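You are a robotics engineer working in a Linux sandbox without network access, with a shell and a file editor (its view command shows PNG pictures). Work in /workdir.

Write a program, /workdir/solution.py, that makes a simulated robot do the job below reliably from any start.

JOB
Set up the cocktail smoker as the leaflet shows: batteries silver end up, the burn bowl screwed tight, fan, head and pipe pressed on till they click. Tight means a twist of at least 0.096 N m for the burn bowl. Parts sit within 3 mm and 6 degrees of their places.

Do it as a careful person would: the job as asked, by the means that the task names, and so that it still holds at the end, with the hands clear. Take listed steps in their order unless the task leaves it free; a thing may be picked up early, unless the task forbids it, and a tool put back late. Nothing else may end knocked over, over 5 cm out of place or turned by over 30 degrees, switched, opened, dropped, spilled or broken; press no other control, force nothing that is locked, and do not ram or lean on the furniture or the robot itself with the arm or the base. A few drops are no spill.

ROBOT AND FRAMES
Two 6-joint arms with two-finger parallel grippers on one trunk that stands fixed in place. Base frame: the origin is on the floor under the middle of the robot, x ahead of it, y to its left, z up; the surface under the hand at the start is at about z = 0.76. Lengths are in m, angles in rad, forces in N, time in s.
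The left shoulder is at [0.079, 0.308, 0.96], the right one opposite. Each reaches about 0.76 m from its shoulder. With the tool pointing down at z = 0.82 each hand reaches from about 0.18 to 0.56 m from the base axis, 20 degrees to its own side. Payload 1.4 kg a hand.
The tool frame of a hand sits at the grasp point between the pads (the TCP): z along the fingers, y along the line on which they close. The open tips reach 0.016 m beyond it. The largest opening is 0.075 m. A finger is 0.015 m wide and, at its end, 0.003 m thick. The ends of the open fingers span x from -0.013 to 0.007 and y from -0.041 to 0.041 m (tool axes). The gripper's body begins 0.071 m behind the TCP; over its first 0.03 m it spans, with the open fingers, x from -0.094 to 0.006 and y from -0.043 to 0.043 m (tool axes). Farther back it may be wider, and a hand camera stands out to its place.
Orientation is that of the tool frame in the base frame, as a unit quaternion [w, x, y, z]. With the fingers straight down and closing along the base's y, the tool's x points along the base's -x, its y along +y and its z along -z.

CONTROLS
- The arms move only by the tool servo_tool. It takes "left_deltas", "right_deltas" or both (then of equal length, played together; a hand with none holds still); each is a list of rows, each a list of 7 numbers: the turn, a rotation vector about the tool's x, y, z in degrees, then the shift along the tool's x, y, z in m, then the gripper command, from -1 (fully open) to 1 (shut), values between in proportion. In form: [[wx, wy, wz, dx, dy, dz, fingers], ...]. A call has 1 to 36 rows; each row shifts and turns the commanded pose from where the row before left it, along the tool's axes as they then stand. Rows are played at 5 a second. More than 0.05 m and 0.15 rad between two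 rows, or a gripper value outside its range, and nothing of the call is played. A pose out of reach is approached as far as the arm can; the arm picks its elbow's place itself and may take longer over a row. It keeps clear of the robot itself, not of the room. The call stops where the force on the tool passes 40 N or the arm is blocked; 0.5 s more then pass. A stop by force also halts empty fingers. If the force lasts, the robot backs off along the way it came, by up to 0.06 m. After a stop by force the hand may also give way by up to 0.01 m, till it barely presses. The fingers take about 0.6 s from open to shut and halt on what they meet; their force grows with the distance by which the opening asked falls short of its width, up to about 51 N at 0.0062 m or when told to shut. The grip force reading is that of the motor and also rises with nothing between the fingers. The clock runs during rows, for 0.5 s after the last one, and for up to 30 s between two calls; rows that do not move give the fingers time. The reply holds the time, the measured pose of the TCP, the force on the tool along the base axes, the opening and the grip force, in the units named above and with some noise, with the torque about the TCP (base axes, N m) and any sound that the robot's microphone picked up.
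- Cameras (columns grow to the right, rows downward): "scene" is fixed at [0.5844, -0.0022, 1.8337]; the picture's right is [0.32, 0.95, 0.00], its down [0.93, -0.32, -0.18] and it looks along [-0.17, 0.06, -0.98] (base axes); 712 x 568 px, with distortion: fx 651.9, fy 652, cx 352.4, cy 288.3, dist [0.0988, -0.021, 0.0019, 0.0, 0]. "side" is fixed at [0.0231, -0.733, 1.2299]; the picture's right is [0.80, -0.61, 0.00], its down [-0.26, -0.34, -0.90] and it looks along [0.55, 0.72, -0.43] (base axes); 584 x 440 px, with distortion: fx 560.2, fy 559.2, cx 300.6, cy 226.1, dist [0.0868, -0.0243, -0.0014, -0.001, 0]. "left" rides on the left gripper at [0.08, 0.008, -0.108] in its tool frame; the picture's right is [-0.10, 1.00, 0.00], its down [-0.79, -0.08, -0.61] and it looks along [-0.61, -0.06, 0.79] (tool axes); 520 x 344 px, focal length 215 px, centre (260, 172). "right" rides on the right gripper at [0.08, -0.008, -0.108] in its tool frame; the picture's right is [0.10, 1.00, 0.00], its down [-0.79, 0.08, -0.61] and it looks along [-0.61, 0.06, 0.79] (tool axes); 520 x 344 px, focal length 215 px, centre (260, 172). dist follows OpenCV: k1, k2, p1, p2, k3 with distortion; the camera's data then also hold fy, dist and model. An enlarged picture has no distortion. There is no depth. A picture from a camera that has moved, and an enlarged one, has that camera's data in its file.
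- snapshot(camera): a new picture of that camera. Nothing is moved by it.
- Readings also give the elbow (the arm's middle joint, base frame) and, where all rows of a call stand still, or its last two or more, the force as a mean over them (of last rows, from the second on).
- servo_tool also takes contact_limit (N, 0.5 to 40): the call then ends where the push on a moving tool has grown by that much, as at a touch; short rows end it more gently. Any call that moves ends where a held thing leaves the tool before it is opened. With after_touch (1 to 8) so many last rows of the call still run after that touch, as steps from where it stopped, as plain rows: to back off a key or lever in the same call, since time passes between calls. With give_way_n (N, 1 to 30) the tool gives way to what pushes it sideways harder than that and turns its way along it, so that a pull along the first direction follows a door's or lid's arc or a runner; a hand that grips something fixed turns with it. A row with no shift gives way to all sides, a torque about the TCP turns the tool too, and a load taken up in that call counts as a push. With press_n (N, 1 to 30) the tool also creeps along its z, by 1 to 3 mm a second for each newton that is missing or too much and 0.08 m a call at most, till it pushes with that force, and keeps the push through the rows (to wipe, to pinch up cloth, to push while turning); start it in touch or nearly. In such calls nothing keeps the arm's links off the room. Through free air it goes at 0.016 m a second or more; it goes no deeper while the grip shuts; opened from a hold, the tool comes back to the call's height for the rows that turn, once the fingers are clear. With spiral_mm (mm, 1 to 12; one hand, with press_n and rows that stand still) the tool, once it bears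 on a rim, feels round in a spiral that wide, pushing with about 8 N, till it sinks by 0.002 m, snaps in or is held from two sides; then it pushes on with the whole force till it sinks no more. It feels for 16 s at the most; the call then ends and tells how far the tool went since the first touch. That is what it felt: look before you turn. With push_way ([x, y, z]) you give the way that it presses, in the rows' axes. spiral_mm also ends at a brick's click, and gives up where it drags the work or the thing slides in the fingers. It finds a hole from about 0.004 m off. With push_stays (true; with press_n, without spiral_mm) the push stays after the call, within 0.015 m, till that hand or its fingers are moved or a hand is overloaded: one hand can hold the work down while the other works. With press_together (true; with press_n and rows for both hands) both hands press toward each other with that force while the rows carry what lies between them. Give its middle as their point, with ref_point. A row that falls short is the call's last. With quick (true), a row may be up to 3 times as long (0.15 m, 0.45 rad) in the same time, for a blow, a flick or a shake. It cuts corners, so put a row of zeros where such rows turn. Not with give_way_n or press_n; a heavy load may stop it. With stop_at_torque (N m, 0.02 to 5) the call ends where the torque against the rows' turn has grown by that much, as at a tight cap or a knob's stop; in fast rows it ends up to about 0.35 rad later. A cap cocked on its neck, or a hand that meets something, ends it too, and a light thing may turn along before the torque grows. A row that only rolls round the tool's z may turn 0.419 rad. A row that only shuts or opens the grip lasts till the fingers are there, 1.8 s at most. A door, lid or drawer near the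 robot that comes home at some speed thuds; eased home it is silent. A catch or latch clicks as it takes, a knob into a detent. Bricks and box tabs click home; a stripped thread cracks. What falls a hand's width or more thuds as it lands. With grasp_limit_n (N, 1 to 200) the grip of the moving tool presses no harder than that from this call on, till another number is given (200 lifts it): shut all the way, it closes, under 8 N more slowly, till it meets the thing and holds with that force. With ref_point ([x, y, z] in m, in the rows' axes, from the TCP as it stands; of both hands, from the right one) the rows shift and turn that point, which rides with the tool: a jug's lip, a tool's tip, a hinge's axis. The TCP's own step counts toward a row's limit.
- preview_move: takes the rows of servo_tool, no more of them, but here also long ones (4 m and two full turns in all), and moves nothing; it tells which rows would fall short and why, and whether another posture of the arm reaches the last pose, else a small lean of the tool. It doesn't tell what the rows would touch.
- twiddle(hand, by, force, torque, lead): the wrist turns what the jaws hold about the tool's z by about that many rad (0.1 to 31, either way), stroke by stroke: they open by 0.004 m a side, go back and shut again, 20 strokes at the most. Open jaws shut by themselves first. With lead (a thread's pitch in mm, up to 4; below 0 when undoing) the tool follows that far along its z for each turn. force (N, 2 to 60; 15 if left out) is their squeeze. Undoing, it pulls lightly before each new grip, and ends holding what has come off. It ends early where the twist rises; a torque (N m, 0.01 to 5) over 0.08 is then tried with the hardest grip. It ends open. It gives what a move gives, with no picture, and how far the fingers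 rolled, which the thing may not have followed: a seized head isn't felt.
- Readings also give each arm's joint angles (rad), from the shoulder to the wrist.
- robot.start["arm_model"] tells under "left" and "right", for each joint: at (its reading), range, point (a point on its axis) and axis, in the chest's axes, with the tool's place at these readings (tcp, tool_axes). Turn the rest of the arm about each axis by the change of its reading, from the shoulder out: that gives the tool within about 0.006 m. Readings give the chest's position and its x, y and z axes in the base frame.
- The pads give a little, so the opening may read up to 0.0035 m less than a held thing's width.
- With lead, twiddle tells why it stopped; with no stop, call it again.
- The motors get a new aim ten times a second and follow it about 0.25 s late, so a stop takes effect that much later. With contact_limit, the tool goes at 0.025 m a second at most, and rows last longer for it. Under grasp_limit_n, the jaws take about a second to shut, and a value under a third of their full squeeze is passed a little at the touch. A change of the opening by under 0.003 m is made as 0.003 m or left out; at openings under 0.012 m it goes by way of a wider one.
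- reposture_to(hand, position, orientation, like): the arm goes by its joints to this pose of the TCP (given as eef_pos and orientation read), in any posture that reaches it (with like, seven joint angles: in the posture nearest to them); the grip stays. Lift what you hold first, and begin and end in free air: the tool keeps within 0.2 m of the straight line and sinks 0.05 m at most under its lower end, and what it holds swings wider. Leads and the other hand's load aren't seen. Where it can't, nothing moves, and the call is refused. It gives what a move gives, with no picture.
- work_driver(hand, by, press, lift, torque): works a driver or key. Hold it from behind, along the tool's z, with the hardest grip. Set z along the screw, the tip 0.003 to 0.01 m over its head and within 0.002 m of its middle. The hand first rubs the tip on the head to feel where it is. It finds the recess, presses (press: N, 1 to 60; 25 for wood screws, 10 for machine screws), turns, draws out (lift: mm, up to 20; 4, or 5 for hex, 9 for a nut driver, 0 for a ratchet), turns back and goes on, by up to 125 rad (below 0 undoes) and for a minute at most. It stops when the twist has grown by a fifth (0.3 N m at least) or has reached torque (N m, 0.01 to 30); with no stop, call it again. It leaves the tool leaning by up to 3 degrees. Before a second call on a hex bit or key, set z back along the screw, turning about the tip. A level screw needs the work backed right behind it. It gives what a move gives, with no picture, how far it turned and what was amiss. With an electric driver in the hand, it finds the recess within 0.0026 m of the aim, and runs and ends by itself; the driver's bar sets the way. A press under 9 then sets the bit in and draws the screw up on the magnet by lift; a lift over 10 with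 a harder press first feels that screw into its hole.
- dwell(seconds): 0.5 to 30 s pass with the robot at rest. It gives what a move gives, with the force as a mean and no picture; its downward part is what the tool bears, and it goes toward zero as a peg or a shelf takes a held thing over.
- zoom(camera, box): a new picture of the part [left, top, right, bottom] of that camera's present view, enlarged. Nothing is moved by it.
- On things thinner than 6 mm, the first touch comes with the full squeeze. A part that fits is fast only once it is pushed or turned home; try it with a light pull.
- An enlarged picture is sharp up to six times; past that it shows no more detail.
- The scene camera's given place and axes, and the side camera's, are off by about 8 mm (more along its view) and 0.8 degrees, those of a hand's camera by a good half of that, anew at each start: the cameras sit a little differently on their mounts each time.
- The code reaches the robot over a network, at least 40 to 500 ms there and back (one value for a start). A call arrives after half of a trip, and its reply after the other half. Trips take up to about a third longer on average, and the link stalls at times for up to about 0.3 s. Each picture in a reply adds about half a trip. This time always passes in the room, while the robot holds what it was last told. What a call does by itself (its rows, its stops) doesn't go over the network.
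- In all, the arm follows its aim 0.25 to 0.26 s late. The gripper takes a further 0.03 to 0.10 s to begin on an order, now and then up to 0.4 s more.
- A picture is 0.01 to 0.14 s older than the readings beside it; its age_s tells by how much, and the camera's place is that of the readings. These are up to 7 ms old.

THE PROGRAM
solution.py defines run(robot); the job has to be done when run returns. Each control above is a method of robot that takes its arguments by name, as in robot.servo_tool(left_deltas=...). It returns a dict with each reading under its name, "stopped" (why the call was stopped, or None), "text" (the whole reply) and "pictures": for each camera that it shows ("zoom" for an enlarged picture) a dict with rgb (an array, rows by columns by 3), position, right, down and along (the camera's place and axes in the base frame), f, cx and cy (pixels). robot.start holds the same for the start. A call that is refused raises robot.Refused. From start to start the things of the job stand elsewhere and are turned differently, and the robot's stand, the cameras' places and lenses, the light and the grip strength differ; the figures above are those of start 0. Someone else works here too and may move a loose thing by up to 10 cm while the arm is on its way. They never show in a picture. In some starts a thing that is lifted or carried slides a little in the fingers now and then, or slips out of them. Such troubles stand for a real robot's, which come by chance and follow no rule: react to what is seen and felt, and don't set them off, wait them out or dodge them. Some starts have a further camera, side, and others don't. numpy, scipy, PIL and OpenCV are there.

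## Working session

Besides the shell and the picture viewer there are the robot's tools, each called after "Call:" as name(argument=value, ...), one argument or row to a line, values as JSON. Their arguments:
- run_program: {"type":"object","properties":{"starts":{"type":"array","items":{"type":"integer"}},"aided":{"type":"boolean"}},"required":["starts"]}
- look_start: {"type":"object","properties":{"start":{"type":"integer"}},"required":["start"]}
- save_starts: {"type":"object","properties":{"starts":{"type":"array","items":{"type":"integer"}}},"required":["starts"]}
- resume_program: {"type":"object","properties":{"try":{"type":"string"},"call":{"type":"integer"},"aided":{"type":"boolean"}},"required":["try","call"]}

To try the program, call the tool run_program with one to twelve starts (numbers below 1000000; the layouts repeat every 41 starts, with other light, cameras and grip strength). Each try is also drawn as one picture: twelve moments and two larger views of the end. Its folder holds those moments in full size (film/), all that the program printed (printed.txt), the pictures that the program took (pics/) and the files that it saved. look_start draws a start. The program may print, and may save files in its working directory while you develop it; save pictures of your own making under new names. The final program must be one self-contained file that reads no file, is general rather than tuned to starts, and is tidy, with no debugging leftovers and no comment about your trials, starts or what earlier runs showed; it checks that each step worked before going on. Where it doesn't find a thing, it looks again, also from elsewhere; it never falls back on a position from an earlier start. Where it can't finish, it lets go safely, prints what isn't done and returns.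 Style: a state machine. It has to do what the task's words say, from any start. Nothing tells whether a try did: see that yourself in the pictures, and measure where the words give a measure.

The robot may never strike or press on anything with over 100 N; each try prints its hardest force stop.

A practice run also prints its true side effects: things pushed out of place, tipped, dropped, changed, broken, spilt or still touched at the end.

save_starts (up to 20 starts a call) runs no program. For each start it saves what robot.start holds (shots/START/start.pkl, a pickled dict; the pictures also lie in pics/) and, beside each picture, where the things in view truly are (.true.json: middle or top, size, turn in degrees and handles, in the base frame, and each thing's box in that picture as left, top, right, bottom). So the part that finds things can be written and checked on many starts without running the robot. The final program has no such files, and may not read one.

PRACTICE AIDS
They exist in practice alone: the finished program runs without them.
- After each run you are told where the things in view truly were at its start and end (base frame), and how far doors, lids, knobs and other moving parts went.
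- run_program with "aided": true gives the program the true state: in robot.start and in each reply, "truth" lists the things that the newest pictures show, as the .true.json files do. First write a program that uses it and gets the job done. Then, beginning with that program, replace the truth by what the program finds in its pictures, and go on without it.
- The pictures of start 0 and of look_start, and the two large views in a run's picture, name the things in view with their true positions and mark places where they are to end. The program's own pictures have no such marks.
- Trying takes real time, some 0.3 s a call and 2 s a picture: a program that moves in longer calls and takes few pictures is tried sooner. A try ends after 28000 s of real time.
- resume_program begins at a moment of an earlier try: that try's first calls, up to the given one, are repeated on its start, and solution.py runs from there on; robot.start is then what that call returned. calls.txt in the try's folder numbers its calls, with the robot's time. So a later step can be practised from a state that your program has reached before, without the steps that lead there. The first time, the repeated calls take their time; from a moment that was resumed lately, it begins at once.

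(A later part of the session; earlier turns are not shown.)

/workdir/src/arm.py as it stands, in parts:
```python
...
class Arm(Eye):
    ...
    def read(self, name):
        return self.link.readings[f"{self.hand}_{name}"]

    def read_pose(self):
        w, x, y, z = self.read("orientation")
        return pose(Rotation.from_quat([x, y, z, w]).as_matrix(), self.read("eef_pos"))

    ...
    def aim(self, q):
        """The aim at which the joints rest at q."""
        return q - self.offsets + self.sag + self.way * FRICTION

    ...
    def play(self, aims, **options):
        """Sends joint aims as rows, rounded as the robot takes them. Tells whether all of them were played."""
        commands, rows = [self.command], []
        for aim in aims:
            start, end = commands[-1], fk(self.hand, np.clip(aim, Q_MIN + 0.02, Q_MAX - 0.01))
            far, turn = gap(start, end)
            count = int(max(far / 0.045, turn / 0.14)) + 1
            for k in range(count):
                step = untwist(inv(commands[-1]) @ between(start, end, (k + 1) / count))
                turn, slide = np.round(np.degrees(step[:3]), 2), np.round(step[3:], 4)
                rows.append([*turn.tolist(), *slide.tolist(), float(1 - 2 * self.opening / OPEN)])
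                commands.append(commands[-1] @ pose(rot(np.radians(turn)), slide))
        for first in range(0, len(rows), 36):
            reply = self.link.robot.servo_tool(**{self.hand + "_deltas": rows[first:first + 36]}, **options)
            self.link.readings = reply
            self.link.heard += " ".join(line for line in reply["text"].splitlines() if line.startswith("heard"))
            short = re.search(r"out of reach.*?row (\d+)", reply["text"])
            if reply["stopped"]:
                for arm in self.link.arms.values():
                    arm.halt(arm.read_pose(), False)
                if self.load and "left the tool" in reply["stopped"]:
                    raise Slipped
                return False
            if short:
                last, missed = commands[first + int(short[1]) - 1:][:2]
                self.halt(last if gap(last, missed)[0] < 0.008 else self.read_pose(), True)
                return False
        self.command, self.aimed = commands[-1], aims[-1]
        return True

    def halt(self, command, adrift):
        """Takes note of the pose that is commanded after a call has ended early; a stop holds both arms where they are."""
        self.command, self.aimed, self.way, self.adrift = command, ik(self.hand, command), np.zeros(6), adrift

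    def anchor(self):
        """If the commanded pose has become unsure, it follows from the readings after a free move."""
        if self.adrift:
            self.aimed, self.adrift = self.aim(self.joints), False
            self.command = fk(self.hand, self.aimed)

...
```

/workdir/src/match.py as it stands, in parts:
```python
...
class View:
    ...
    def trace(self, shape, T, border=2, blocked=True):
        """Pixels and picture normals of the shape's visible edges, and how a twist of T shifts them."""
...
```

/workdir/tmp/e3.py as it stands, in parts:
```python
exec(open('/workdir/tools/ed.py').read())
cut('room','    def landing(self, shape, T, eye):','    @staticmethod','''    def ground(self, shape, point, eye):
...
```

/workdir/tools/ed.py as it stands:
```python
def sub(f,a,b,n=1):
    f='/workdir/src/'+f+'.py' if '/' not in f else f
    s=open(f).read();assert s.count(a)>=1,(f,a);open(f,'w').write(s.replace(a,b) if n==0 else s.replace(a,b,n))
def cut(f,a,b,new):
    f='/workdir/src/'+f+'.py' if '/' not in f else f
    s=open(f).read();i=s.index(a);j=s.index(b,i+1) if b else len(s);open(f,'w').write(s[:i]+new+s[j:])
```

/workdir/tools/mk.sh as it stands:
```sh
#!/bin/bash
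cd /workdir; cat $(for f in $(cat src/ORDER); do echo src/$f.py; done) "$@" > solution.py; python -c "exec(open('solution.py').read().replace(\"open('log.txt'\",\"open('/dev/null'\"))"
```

```bash
cd /workdir && grep -l "was blocked" runs/*/log.txt | tr '\n' ' '; echo; grep -h '!!' runs/0[34]*/log.txt | sed -e 's/[0-9.-]\+/N/g' | cut -c1-150 | sort | uniq -c | sort -rn | head -30; sed -n 345,360p src/job.py; grep -n "Part(" -A1 src/things.py | head -60
```

```text
runs/028_start6/log.txt runs/034_start13/log.txt runs/039_start55/log.txt runs/045_start63/log.txt 
    260    !! right stopped in row N (right hand): the torque grew by the amount asked; the commanded pose is now the measured one ['stopped in row N (right h
    121    !! right None ['heard: snap']
     57    !! left None ['heard: snap']
     10    !! right stopped in row N (right hand): the held thing left the tool; the commanded pose is now the measured one ['stopped in row N (right hand): t
      8    !! right None ['heard: thud']
      4    !! left None ["left hand out of reach, approached as far as the arm can: row N (row N: the arm would meet the robot's body; short by N m and N rad)
      3    !! right None ['the left forearm leant on something, up to N N']
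      3    !! left None ['left hand out of reach, approached as far as the arm can: row N (row N: the arm would meet the other arm; short by N m and N rad)']
      2    !! right stopped in row N (right hand): the arm was blocked; the commanded pose is now the measured one ['stopped in row N (right hand): the arm wa
      2    !! left None ['the left forearm leant on something, up to N N']
      2    !! left None ['heard: thud, thud']
      2    !! left None ['heard: thud']
      1    !! right stopped in row N (right hand): the force on the tool passed its limit at N N (the readings are from after the stop); the commanded pose is
      1    !! right None ['heard: thud, thud']
      1    !! left stopped in row N (left hand): the arm was blocked; the commanded pose is now the measured one ['stopped in row N (left hand): the arm was b
      1    !! left stopped in row N (left hand): the arm was blocked; the commanded pose is now the measured one ['heard: snap', 'stopped in row N (left hand)
      1    !! left None ['heard: thud, thud, thud']
            if seen is None or untouched and abs(apply(seen, self.shape.middle)[2] - middle[2]) > 0.013:
                self.failed.append(pick)
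                return State.LOST
            yaw, slide = yaw_of(seen @ inv(P)), apply(seen, self.shape.middle) - middle
            change = moved(turned(UPRIGHT, rz(yaw * (lies or self.part.keyed)), middle), slide)
            self.relocate(change)
            self.places[self.name] = P = moved(turned(P, rz(yaw), middle), slide)
            pick = change @ pick
            if reach > 0.01:
                arm.glide(backed(pick, self.rise(pick, P)), 0.5)
            if self.showing(arm.tool, P) < 0.45:
                break
        self.plan = self.plan._replace(pick=pick)
        return State.GRASP

    def grasp(self):
```

```bash
cd /workdir && for r in 028_start6 034_start13 039_start55; do echo == $r; grep -B6 -A3 "was blocked" runs/$r/log.txt | cut -c1-200; done; grep -n "leant" runs/0[34]*/log.txt | cut -c1-160; sed -n '/^class Part/,/^SEARCHES/p' src/things.py
```

```text
== 028_start6
    play [1.2 0.4 0.1 deg | -5.0 3.3 11.1 mm] F [-0.28 -0.12  3.03] M [-0.08, -0.09, 0.0] w 8.5
    play [1.0 0.4 0.5 deg | -5.9 2.4 7.4 mm] F [0.7  0.86 6.29] M [-0.1, -0.1, 0.0] w 8.5
    play [0.5 0.1 0.8 deg | -8.8 -0.3 2.1 mm] F [-1.36 -0.89 11.81] M [0.01, 0.03, 0.07] w 8.5
    play [0.9 0.6 0.7 deg | -9.2 1.3 0.5 mm] F [-0.88 -0.75 17.84] M [-0.12, 0.14, 0.22] w 8.5
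    play [0.8 0.5 0.7 deg | -8.3 1.0 -3.8 mm] F [-2.47 -1.53 20.48] M [0.03, 0.07, 0.24] w 8.5
    play [1.1 0.4 0.9 deg | -8.2 2.1 -11.0 mm] F [-1.75 -1.26 23.43] M [-0.14, 0.13, 0.31] w 8.8
   !! right stopped in row 6 (right hand): the arm was blocked; the commanded pose is now the measured one ['stopped in row 6 (right hand): the arm was blocked; the commanded pose is now the measured 
    play [9.6 3.2 2.1 deg | -21.0 35.9 7.7 mm] F [ 2.66  0.1  25.  ] M [-0.05, -0.01, -0.05] w 8.5
   !! right None ['heard: thud, thud, thud, thud']
    play [-6.5 -3.3 -1.0 deg | 10.8 -21.5 -25.5 mm] F [ 3.1  1.9 -0.3] M [-0.05, 0.04, 0.04] w 8.5
== 034_start13
    play [-1.7 -0.7 -0.7 deg | 4.3 -6.1 -18.6 mm] F [-1.78  1.99  6.73] M [0.05, 0.15, 0.01] w 8.8
    play [-1.4 -0.7 -1.0 deg | 5.2 -5.4 -20.4 mm] F [-1.16  3.63 10.4 ] M [0.14, 0.12, 0.1] w 8.7
    play [-1.8 -1.0 -1.1 deg | 6.3 -6.3 -22.7 mm] F [-2.28  3.64 13.08] M [0.15, 0.1, 0.12] w 8.7
    play [-1.8 -0.9 -1.2 deg | 6.5 -6.6 -24.8 mm] F [-2.45  4.18 15.87] M [0.22, 0.01, 0.16] w 8.7
    play [-2.2 -1.2 -1.3 deg | 8.2 -8.3 -28.8 mm] F [-3.63  4.74 19.88] M [0.24, 0.09, 0.15] w 8.7
    play [-2.6 -1.5 -1.5 deg | 9.3 -8.3 -35.3 mm] F [-1.69  7.66 23.16] M [0.14, 0.06, 0.06] w 8.8
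   !! right stopped in row 6 (right hand): the arm was blocked; the commanded pose is now the measured one ['stopped in row 6 (right hand): the arm was blocked; the commanded pose is now the measured 
    play [1.4 1.3 -1.3 deg | -1.1 6.1 -15.9 mm] F [-0.75  9.96 26.02] M [0.04, 0.0, 0.03] w 8.8
    play [-1.9 -1.0 -0.3 deg | 2.9 -5.6 -16.2 mm] F [ 0.2  0.3 -0.5] M [0.11, -0.02, 0.01] w 8.8
    play [-2.6 -1.4 -0.6 deg | 4.3 -7.0 -15.6 mm] F [-0.2 -0.6 -1.2] M [0.08, -0.03, 0.0] w 8.8
--
    play [-2.3 -1.2 -0.6 deg | 4.9 -8.2 -17.6 mm] F [0.13 2.07 3.26] M [0.2, -0.06, -0.01] w 8.7
    play [-2.3 -0.7 -0.9 deg | 4.5 -8.7 -20.3 mm] F [-0.87  3.41  8.38] M [0.24, 0.16, -0.03] w 8.7
    play [-2.4 -0.9 -0.7 deg | 5.7 -9.2 -22.8 mm] F [-0.78  4.82 12.29] M [0.21, 0.14, -0.02] w 8.7
    play [-2.4 -1.0 -0.8 deg | 6.5 -9.9 -25.2 mm] F [-0.91  5.84 14.99] M [0.21, 0.13, -0.03] w 8.7
    play [-2.5 -0.9 -0.8 deg | 7.2 -10.9 -28.3 mm] F [-0.47  6.29 17.58] M [0.23, 0.12, 0.06] w 8.7
    play [-2.3 -0.8 -0.6 deg | 7.3 -11.6 -30.3 mm] F [-1.1  7.2 21.3] M [0.26, 0.11, 0.06] w 8.7
   !! right stopped in row 6 (right hand): the arm was blocked; the commanded pose is now the measured one ['stopped in row 6 (right hand): the arm was blocked; the commanded pose is now the measured 
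    play [0.7 1.2 -0.3 deg | 0.0 -1.0 -17.5 mm] F [-0.12  9.07 23.91] M [0.06, -0.1, -0.01] w 8.7
    play [-1.6 -1.2 -0.4 deg | 4.5 -5.0 -15.4 mm] F [-1.3 -1.3 -0.9] M [0.11, -0.03, -0.03] w 8.7
    play [-2.5 -1.7 -0.7 deg | 6.9 -6.5 -14.8 mm] F [-0.4 -0.9 -1. ] M [0.04, -0.02, -0.04] w 8.7
== 039_start55
    play [-0.0 -0.8 -0.6 deg | 6.4 -0.2 -2.6 mm] F [-0.72  2.5   8.86] M [-0.17, 0.07, 0.0] w 9.0
    play [-0.2 -1.0 -0.7 deg | 7.8 -0.8 -4.3 mm] F [-2.68  5.4  11.81] M [-0.16, 0.01, -0.01] w 9.0
    play [-0.3 -1.3 -0.7 deg | 8.9 -1.6 -6.2 mm] F [-1.78  6.58 16.09] M [-0.22, 0.01, -0.08] w 9.0
    play [-0.6 -1.3 -0.9 deg | 9.5 -2.8 -8.0 mm] F [-2.05  7.97 19.21] M [-0.21, -0.05, -0.06] w 9.0
    play [-1.2 -1.2 -1.1 deg | 9.7 -5.0 -11.9 mm] F [-2.17  8.99 22.89] M [-0.21, -0.1, -0.05] w 9.0
    play [-1.8 -0.9 -1.3 deg | 9.9 -7.1 -18.6 mm] F [-2.26 10.57 24.9 ] M [-0.19, -0.16, -0.04] w 9.0
   !! left stopped in row 6 (left hand): the arm was blocked; the commanded pose is now the measured one ['stopped in row 6 (left hand): the arm was blocked; the commanded pose is now the measured one
    play [2.3 -0.1 1.0 deg | 2.3 2.2 -1.9 mm] F [-1.83 11.5  29.  ] M [-0.04, -0.09, 0.14] w 9.0
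   !! left None ['heard: snap']
    play [-1.0 -0.7 -0.7 deg | 2.2 -0.5 -2.5 mm] F [-1.7  0.5  3.2] M [-0.03, -0.06, 0.11] w 9.0
runs/038_start18/log.txt:369:   !! left None ["left hand out of reach, approached as far as the arm can: row 30 (row 30: the arm would meet the robot's body; sh
runs/038_start18/log.txt:371:   !! left None ["left hand out of reach, approached as far as the arm can: row 1 (row 1: the arm would meet the robot's body; shor
runs/038_start18/log.txt:372:   !! right None ['the left forearm leant on something, up to 6 N']
runs/038_start18/log.txt:374:   !! right None ['the left forearm leant on something, up to 6 N']
runs/038_start18/log.txt:375:   !! left None ['the left forearm leant on something, up to 5 N']
runs/038_start18/log.txt:377:   !! left None ["left hand out of reach, approached as far as the arm can: row 31 (row 31: the arm would meet the robot's body; sh
runs/038_start18/log.txt:379:   !! left None ["left hand out of reach, approached as far as the arm can: row 1 (row 1: the arm would meet the robot's body; shor
runs/038_start18/log.txt:380:   !! right None ['the left forearm leant on something, up to 7 N']
runs/038_start18/log.txt:382:   !! left None ['the left forearm leant on something, up to 7 N']
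```

```bash
cd /workdir && cp -r src old/src_048 && python - <<'E'
exec(open('tools/ed.py').read())
sub('src/arm.py','''                    arm.halt(arm.read_pose(), False)''','''                    arm.halt(arm.read_pose(), arm is self and "torque" not in reply["stopped"])''')
sub('src/arm.py','''        """If the commanded pose has become unsure, it follows from the readings after a free move."""
        if self.adrift:''','''        """If the commanded pose has become unsure, it follows from the readings after a free move."""
        if self.adrift or not self.load and np.abs(self.aimed - self.aim(self.joints)).max() > 0.04:''')
E
python - <<'E'
import glob,re,numpy as np
# size of aimed - aim(joints) after unloaded travels in dev runs
rows=[]
for f in glob.glob('/workdir/runs/04[0-5]_*/trace.txt'):
    for l in open(f):
        m=re.match(r'(\d+) (\w+) (\w+) (\d+) part (.*?)lag \[(.*?)\] way \[(.*?)\] sag \[(.*?)\]',l)
        if not m or m[5].strip() or int(m[4])<12 or m[2] in('screw','tighten'): continue
        lag,way,sag=[np.array(m[k].split(),float) for k in (6,7,8)]
        e=np.abs(lag-sag-way*np.array([5.0, 14.0, 6.5, 4.0, 5.5, 4.5])).max()
        rows.append((e,f[14:26],m[1],m[2]))
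e=np.array([r[0] for r in rows]);print(len(e),np.percentile(e,[50,90,99,99.5]))
from collections import Counter
print(Counter(r[1] for r in rows if r[0]>25))
print(Counter(r[1] for r in rows if r[0]>40))
E
```

```text
644 [10.5    20.35   46.     62.3125]
Counter({'045_start64/': 8, '045_start63/': 6, '045_start61/': 4, '043_start100': 2, '042_start85/': 1, '043_start90/': 1, '043_start97/': 1, '042_start84/': 1, '043_start91/': 1, '042_start82/': 1, '043_start99/': 1})
Counter({'045_start63/': 4, '045_start64/': 2, '045_start61/': 2})
```

```bash
cd /workdir && python - <<'E'
import glob,re,numpy as np
for f in ['runs/045_start64/trace.txt','runs/045_start61/trace.txt']:
    print(f)
    for l in open(f):
        m=re.match(r'(\d+) (\w+) (\w+) (\d+) part (.*?)lag \[(.*?)\] way \[(.*?)\] sag \[(.*?)\]',l)
        if not m or m[5].strip() or int(m[4])<12 or m[2] in('screw','tighten'): continue
        lag,way,sag=[np.array(m[k].split(),float) for k in (6,7,8)]
        d=lag-sag-way*np.array([5.0, 14.0, 6.5, 4.0, 5.5, 4.5])
        if np.abs(d).max()>25: print(m[1],m[2],m[3],d.round(),sag)
E
```

```text
runs/045_start64/trace.txt
340 hand_over left [-21. -12.   6.  30.  10. -52.] [  4.  -3.  -7. -19.   2.   5.]
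427 find left [  9.   4. -10. -26. -16.  20.] [-20.  -6.   4.   4.   6. -33.]
446 carry left [  0.  16. -50.  36.  22.  -4.] [-20.  -6.   4.   4.   6. -33.]
544 find left [ 15.   6. -16. -26. -12.  28.] [-20.  -6.   4.   4.   6. -33.]
574 carry left [10.  6.  0. -3. 34.  6.] [-20.  -6.   4.   4.   6. -33.]
665 find left [ 20.  19. -10.   0. -10.  36.] [-20.  -6.   4.   4.   6. -33.]
1107 approach right [  1.  17. -26.  14.  -4.  -4.] [-2. -2. -6.  4.  0. -1.]
1118 hand_over left [ 26.  32. -12.  -1.  18.  24.] [ 1. -5. -6.  5. -1.  0.]
runs/045_start61/trace.txt
143 approach right [ -6. -16.  38. -22.  -2.  -4.] [ 1. -1. -5.  2. -1. -0.]
150 grasp right [  2.  42.  24. -46.   4.   2.] [ 1. -1. -5.  2. -1. -0.]
155 grasp right [  2.  46.  14. -37.   2.   2.] [ 1. -1. -5.  2. -1. -0.]
692 find right [ -8.  30.  -8.   3. -14. -10.] [-1. -6. -4.  4. -3. -3.]
```

```bash
cd /workdir && awk '$3=="left" && $1<350' runs/045_start64/trace.txt | tail -22 | cut -c1-200; grep -n '!!' runs/045_start64/log.txt | head -8 | cut -c1-200; echo; awk '$1>=125 && $1<160' runs/045_start61/trace.txt | cut -c1-220;  grep -n '!!' runs/045_start61/log.txt | head -4 | cut -c1-200; cat exp/drop2.py
```

```text
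325 hand_over left 11 part  lag [ -6.  18.  -2. -43.   3.  -3.] way [-1  1  1 -1 -1 -1] sag [0. 0. 0. 0. 0. 0.] F [-2.2, 2.9, 1.8] M [-0.02, -0.01, -0.04] w 28.1
326 hand_over left 11 part  lag [ -4.  18.  -8. -50.  13.  -1.] way [-1  1  1 -1 -1 -1] sag [ -0.   4.  -8. -11.   8.   1.] F [-3.1, 3.5, 2.6] M [0.02, 0.05, -0.03] w 28.1
327 hand_over left 11 part  lag [ -3.  16.  -9. -62.  16.   3.] way [-1  1  1 -1 -1 -1] sag [  1.   4. -14. -22.  18.   3.] F [-3.8, 4.4, 2.0] M [0.05, 0.05, -0.06] w 28.1
328 hand_over left 7 part  lag [  8.  18.   1. -41.  20.   6.] way [ 1  1  1 -1  1  1] sag [0. 0. 0. 0. 0. 0.] F [-2.5, 3.2, 2.6] M [-0.01, 0.08, -0.08] w 28.1
329 hand_over left 5 part  lag [ -2.   9. -15. -34.  18.  -3.] way [-1  1 -1 -1  1 -1] sag [0. 0. 0. 0. 0. 0.] F [-2.3, 1.6, 0.8] M [0.02, 0.08, -0.03] w 28.1
330 hand_over left 11 part  lag [ -1.  14.  -1. -41.  16.  -2.] way [-1  1  1 -1  1 -1] sag [0. 0. 0. 0. 0. 0.] F [-1.4, 3.0, 1.8] M [0.06, 0.09, -0.03] w 28.1
331 hand_over left 11 part  lag [ -3.   9.   0. -24.   2.   3.] way [-1  1  1 -1  1 -1] sag [  4.   0.  -7. -11.  10.   2.] F [-0.6, 0.6, 1.7] M [0.04, 0.04, 0.02] w 28.1
332 hand_over left 11 part  lag [  0.   9.  -1. -26.   8.  -1.] way [-1  1  1 -1  1 -1] sag [  2.  -3.  -7. -16.   3.   5.] F [-1.7, 0.4, 0.5] M [0.02, 0.04, 0.02] w 28.1
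333 hand_over left 11 part  lag [ -2.  12.  -0. -23.   6.  -0.] way [-1  1  1 -1  1 -1] sag [  4.  -4.  -7. -19.   3.   5.] F [-1.2, 1.3, 0.5] M [0.03, 0.05, -0.02] w 28.1
334 hand_over left 5 part  lag [  4.  12.   6. -27.   2.   8.] way [ 1  1  1 -1  1  1] sag [  4.  -3.  -7. -19.   2.   5.] F [-1.9, 2.8, 2.1] M [0.02, 0.05, -0.03] w 28.1
335 hand_over left 3 part  lag [ 3.  5.  3.  3. -4.  4.] way [ 1  1  1 -1  1  1] sag [  4.  -3.  -7. -19.   2.   5.] F [-0.5, 1.6, -0.3] M [0.0, -0.05, 0.01] w 0.0
336 hand_over left 3 part  lag [  3.   5.  -0.   4. -20.   5.] way [ 1  1  1 -1  1  1] sag [  4.  -3.  -7. -19.   2.   5.] F [0.5, 1.8, 1.1] M [0.02, -0.02, 0.02] w 27.9
337 hand_over left 8 part  lag [ -5. -10.   7.  10.  -7.  -8.] way [-1 -1  1  1 -1 -1] sag [  4.  -3.  -7. -19.   2.   5.] F [-0.1, -1.3, -0.5] M [-0.04, -0.03, 0.02] w 28.1
338 hand_over left 18 part  lag [ 10.  -3. -11.   9.  11.   8.] way [-1 -1 -1  1  1 -1] sag [  4.  -3.  -7. -19.   2.   5.] F [1.5, -0.5, -0.7] M [0.02, -0.04, 0.02] w 28.1
340 hand_over left 17 part  lag [-12.  -1.   6.   7.   7. -43.] way [ 1  1  1 -1 -1  1] sag [  4.  -3.  -7. -19.   2.   5.] F [1.1, 0.3, 0.4] M [0.05, 0.06, 0.0] w 28.1
342 hand_over left 4 part  lag [ -7.   3.  14.  -3.  25. -45.] way [ 1  1  1 -1  1 -1] sag [  4.  -3.  -7. -19.   2.   5.] F [0.5, 1.0, 1.5] M [-0.01, 0.08, -0.01] w 28.1
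344 hand_over left 7 part  lag [-13.  15.   4. -23.  14. -45.] way [ 1  1 -1 -1  1 -1] sag [  4.  -3.  -7. -19.   2.   5.] F [-3.7, 2.5, 0.1] M [0.01, 0.0, -0.02] w 28.1
345 hand_over left 11 part  lag [ -9.  18.  10. -10.  21. -47.] way [ 1  1  1 -1  1 -1] sag [  4.  -3.  -7. -19.   2.   5.] F [-1.6, 2.4, 1.8] M [-0.04, 0.03, 0.0] w 28.1
346 hand_over left 11 part  lag [-12.  14.  14.   5.  12. -50.] way [ 1  1  1 -1  1 -1] sag [-7.  4.  2. -8. 13. -6.] F [0.1, 2.1, 2.9] M [-0.02, 0.08, 0.01] w 28.1
347 hand_over left 11 part  lag [-13.   7.  11.   2.  14. -48.] way [ 1  1  1 -1  1 -1] sag [-16.   1.   7.   3.   7. -17.] F [-0.2, 0.3, 0.5] M [-0.01, 0.0, -0.01] w 28.1
348 hand_over left 11 part  lag [-15.   4.   9.   1.  11. -50.] way [ 1  1  1 -1  1 -1] sag [-17.  -4.   6.   4.   8. -24.] F [-0.3, 0.3, 1.0] M [-0.04, 0.0, 0.02] w 28.1
349 hand_over left 11 part  lag [-16.   8.  10.  -1.  10. -43.] way [ 1  1  1 -1  1 -1] sag [-19.  -7.   4.   5.   7. -30.] F [0.8, 0.0, 1.3] M [0.03, 0.01, -0.01] w 28.1
39:   !! right None ['heard: thud']
170:   !! right None ['heard: thud']
200:   !! right None ['heard: snap']
256:   !! right None ['heard: snap']
274:   !! right None ['heard: thud']
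458:   !! left None ['heard: thud']
501:   !! right None ['heard: thud']

133 find right 10 part  lag [  2.   7. -13.  -1.   1.  -3.] way [ 1  1 -1 -1 -1 -1] sag [ 1. -1. -5.  2. -1. -0.] F [-2.7, -0.4, -2.0] M [-0.02, 0.01, 0.04] w 74.8
143 approach right 14 part  lag [ -0.  -3.  27. -24.   2.  -0.] way [ 1  1 -1 -1  1  1] sag [ 1. -1. -5.  2. -1. -0.] F [-4.4, -1.1, 0.1] M [-0.01, 0.01, 0.01] w 31.9
145 approach right 6 part  lag [ 2. -7.  3. -2.  0.  7.] way [ 1 -1  1 -1  1  1] sag [ 1. -1. -5.  2. -1. -0.] F [3.9, 1.1, 1.1] M [0.01, -0.01, 0.04] w 31.9
146 grasp right 6 part  lag [ -2.  49.  22. -40.  -6.   6.] way [-1  1  1 -1 -1  1] sag [ 1. -1. -5.  2. -1. -0.] F [-3.8, -0.7, 9.5] M [0.11, 0.03, 0.04] w 31.9
147 grasp right 11 part  lag [ -5.  51.  16. -35. -11.  13.] way [-1  1  1 -1 -1  1] sag [ 1. -1. -5.  2. -1. -0.] F [-5.9, -2.6, 7.2] M [0.08, -0.01, 0.04] w 31.9
148 grasp right 11 part  lag [ -1.  59.  31. -48.  -3.  17.] way [-1  1  1 -1 -1  1] sag [ 0. 10.  6. -8. -5.  8.] F [-3.3, -0.8, 11.8] M [0.15, -0.01, 0.07] w 31.9
149 grasp right 11 part  lag [ -3.  76.  27. -45.  -7.  15.] way [-1  1  1 -1 -1  1] sag [  3.  21.  17. -19.   2.  12.] F [-5.1, -1.3, 12.5] M [0.12, 0.05, 0.07] w 31.9
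150 grasp right 12 part  lag [ -2.  55.  25. -48.  -3.  -3.] way [-1  1  1 -1 -1 -1] sag [ 1. -1. -5.  2. -1. -0.] F [-4.5, -1.9, 8.2] M [0.08, 0.06, 0.02] w 31.9
151 grasp right 6 part  lag [  2.  49.  22. -41.   3.   5.] way [ 1  1  1 -1  1  1] sag [ 1. -1. -5.  2. -1. -0.] F [-4.9, -1.8, 6.8] M [0.08, 0.01, 0.02] w 31.9
152 grasp right 11 part  lag [  4.  49.  20. -37.  11.  12.] way [ 1  1  1 -1  1  1] sag [ 1. -1. -5.  2. -1. -0.] F [-1.8, -0.1, 10.5] M [0.13, 0.03, 0.1] w 31.9
153 grasp right 11 part  lag [  4.  64.  21. -39.  16.  10.] way [ 1  1  1 -1  1  1] sag [-1. 10.  6. -8.  5.  7.] F [-2.2, -1.0, 12.3] M [0.17, 0.07, 0.11] w 31.9
154 grasp right 11 part  lag [  2.  76.  24. -45.  18.  10.] way [ 1  1  1 -1  1  1] sag [ -1.  21.  14. -19.  10.   5.] F [-2.7, -1.3, 13.5] M [0.15, 0.08, 0.09] w 31.9
155 grasp right 12 part  lag [ -2.  59.  16. -39.   7.   7.] way [-1  1  1 -1  1  1] sag [ 1. -1. -5.  2. -1. -0.] F [-4.8, -1.1, 9.1] M [0.1, 0.01, 0.05] w 31.9
156 grasp right 4 part  lag [-5. 17.  6. -9.  2.  4.] way [-1  1  1 -1  1  1] sag [ 1. -1. -5.  2. -1. -0.] F [-0.3, 1.1, 3.8] M [0.02, 0.04, 0.01] w 31.9
157 approach right 10 part  lag [  4.  20. -26.  24.   7.  14.] way [ 1  1 -1  1  1  1] sag [ 1. -1. -5.  2. -1. -0.] F [-3.7, -1.6, -0.2] M [0.02, -0.02, 0.01] w 31.9
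143:   !! right None ['heard: thud']
302:   !! left None ['heard: thud, thud, thud']

DROP=[n for n in PARTS if n!='ice'];DROPPED=set();RNG=None
_travel=Room.travel
def travel(room,arm,T,margin=0.03):
    global RNG
    if arm.load and arm.load in DROP and arm.load not in DROPPED:
        RNG=RNG or np.random.default_rng(int(abs(arm.link.robot.start['left_eef_pos'][0])*1e6+arm.link.readings['t']*10))
        DROPPED.add(arm.load);path=room.route(arm,ik(arm.hand,T),margin);P=np.array([fk(arm.hand,q)[:3,3] for q in path]);L=np.r_[0,np.cumsum(np.linalg.norm(np.diff(P,axis=0),axis=1))]
        part=RNG.uniform(.05,.9);k=max(int(np.searchsorted(L,part*L[-1])),1)
        arm.follow(path[:k+1],0.8);n,arm.load=arm.load,None
        say('  DROP',n,'%.2f'%part,(arm.tool@arm.hold)[:3,3]*1e3);arm.grip(PARTS[n].width+6);arm.grip(0);arm.load=n
        raise Slipped
    _travel(room,arm,T,margin)
Room.travel=travel
_give=Job.give_up
def give_up(j):
    _give(j);n=j.todo.pop(0);j.places[n]=j.places[PARTS[n].base]@shift(*PARTS[n].seat)
    gone={'head':('bowl','pellet','pipe'),'bowl':('pellet',),'glass':('ice',)}.get(n,())
    j.todo[:]=[m for m in j.todo if m not in gone]
    for m in gone: del PARTS[m]
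    if j.arm.load: j.arm.load=None;j.arm.grip(OPEN)
    j.visits,j.failed,j.misses,j.link.heard=Counter(),[],[],'';j.doubts.clear()
    return State.CHOOSE
Job.give_up=give_up
_lost=Job.lost
Job.lost=lambda j:(_lost(j),State.GIVE_UP)[j.visits[State.LOST]>3]
```

```bash
cd /workdir && python - <<'E'
exec(open('tools/ed.py').read())
sub('src/arm.py','''        """If the commanded pose has become unsure, it follows from the readings after a free move."""
        if self.adrift or not self.load and np.abs(self.aimed - self.aim(self.joints)).max() > 0.04:''','''        """After a free move, takes the commanded pose from the readings if it is unsure, or if the empty hand is far off it."""
        if not self.load and np.abs(self.aimed - self.aim(self.joints) + self.sag).max() > 0.04:
            self.sag, self.adrift = np.zeros(6), True
        if self.adrift:''')
E
tools/mk.sh exp/dev.py; awk 'length>130' src/*.py
```

```text
(no output)
```

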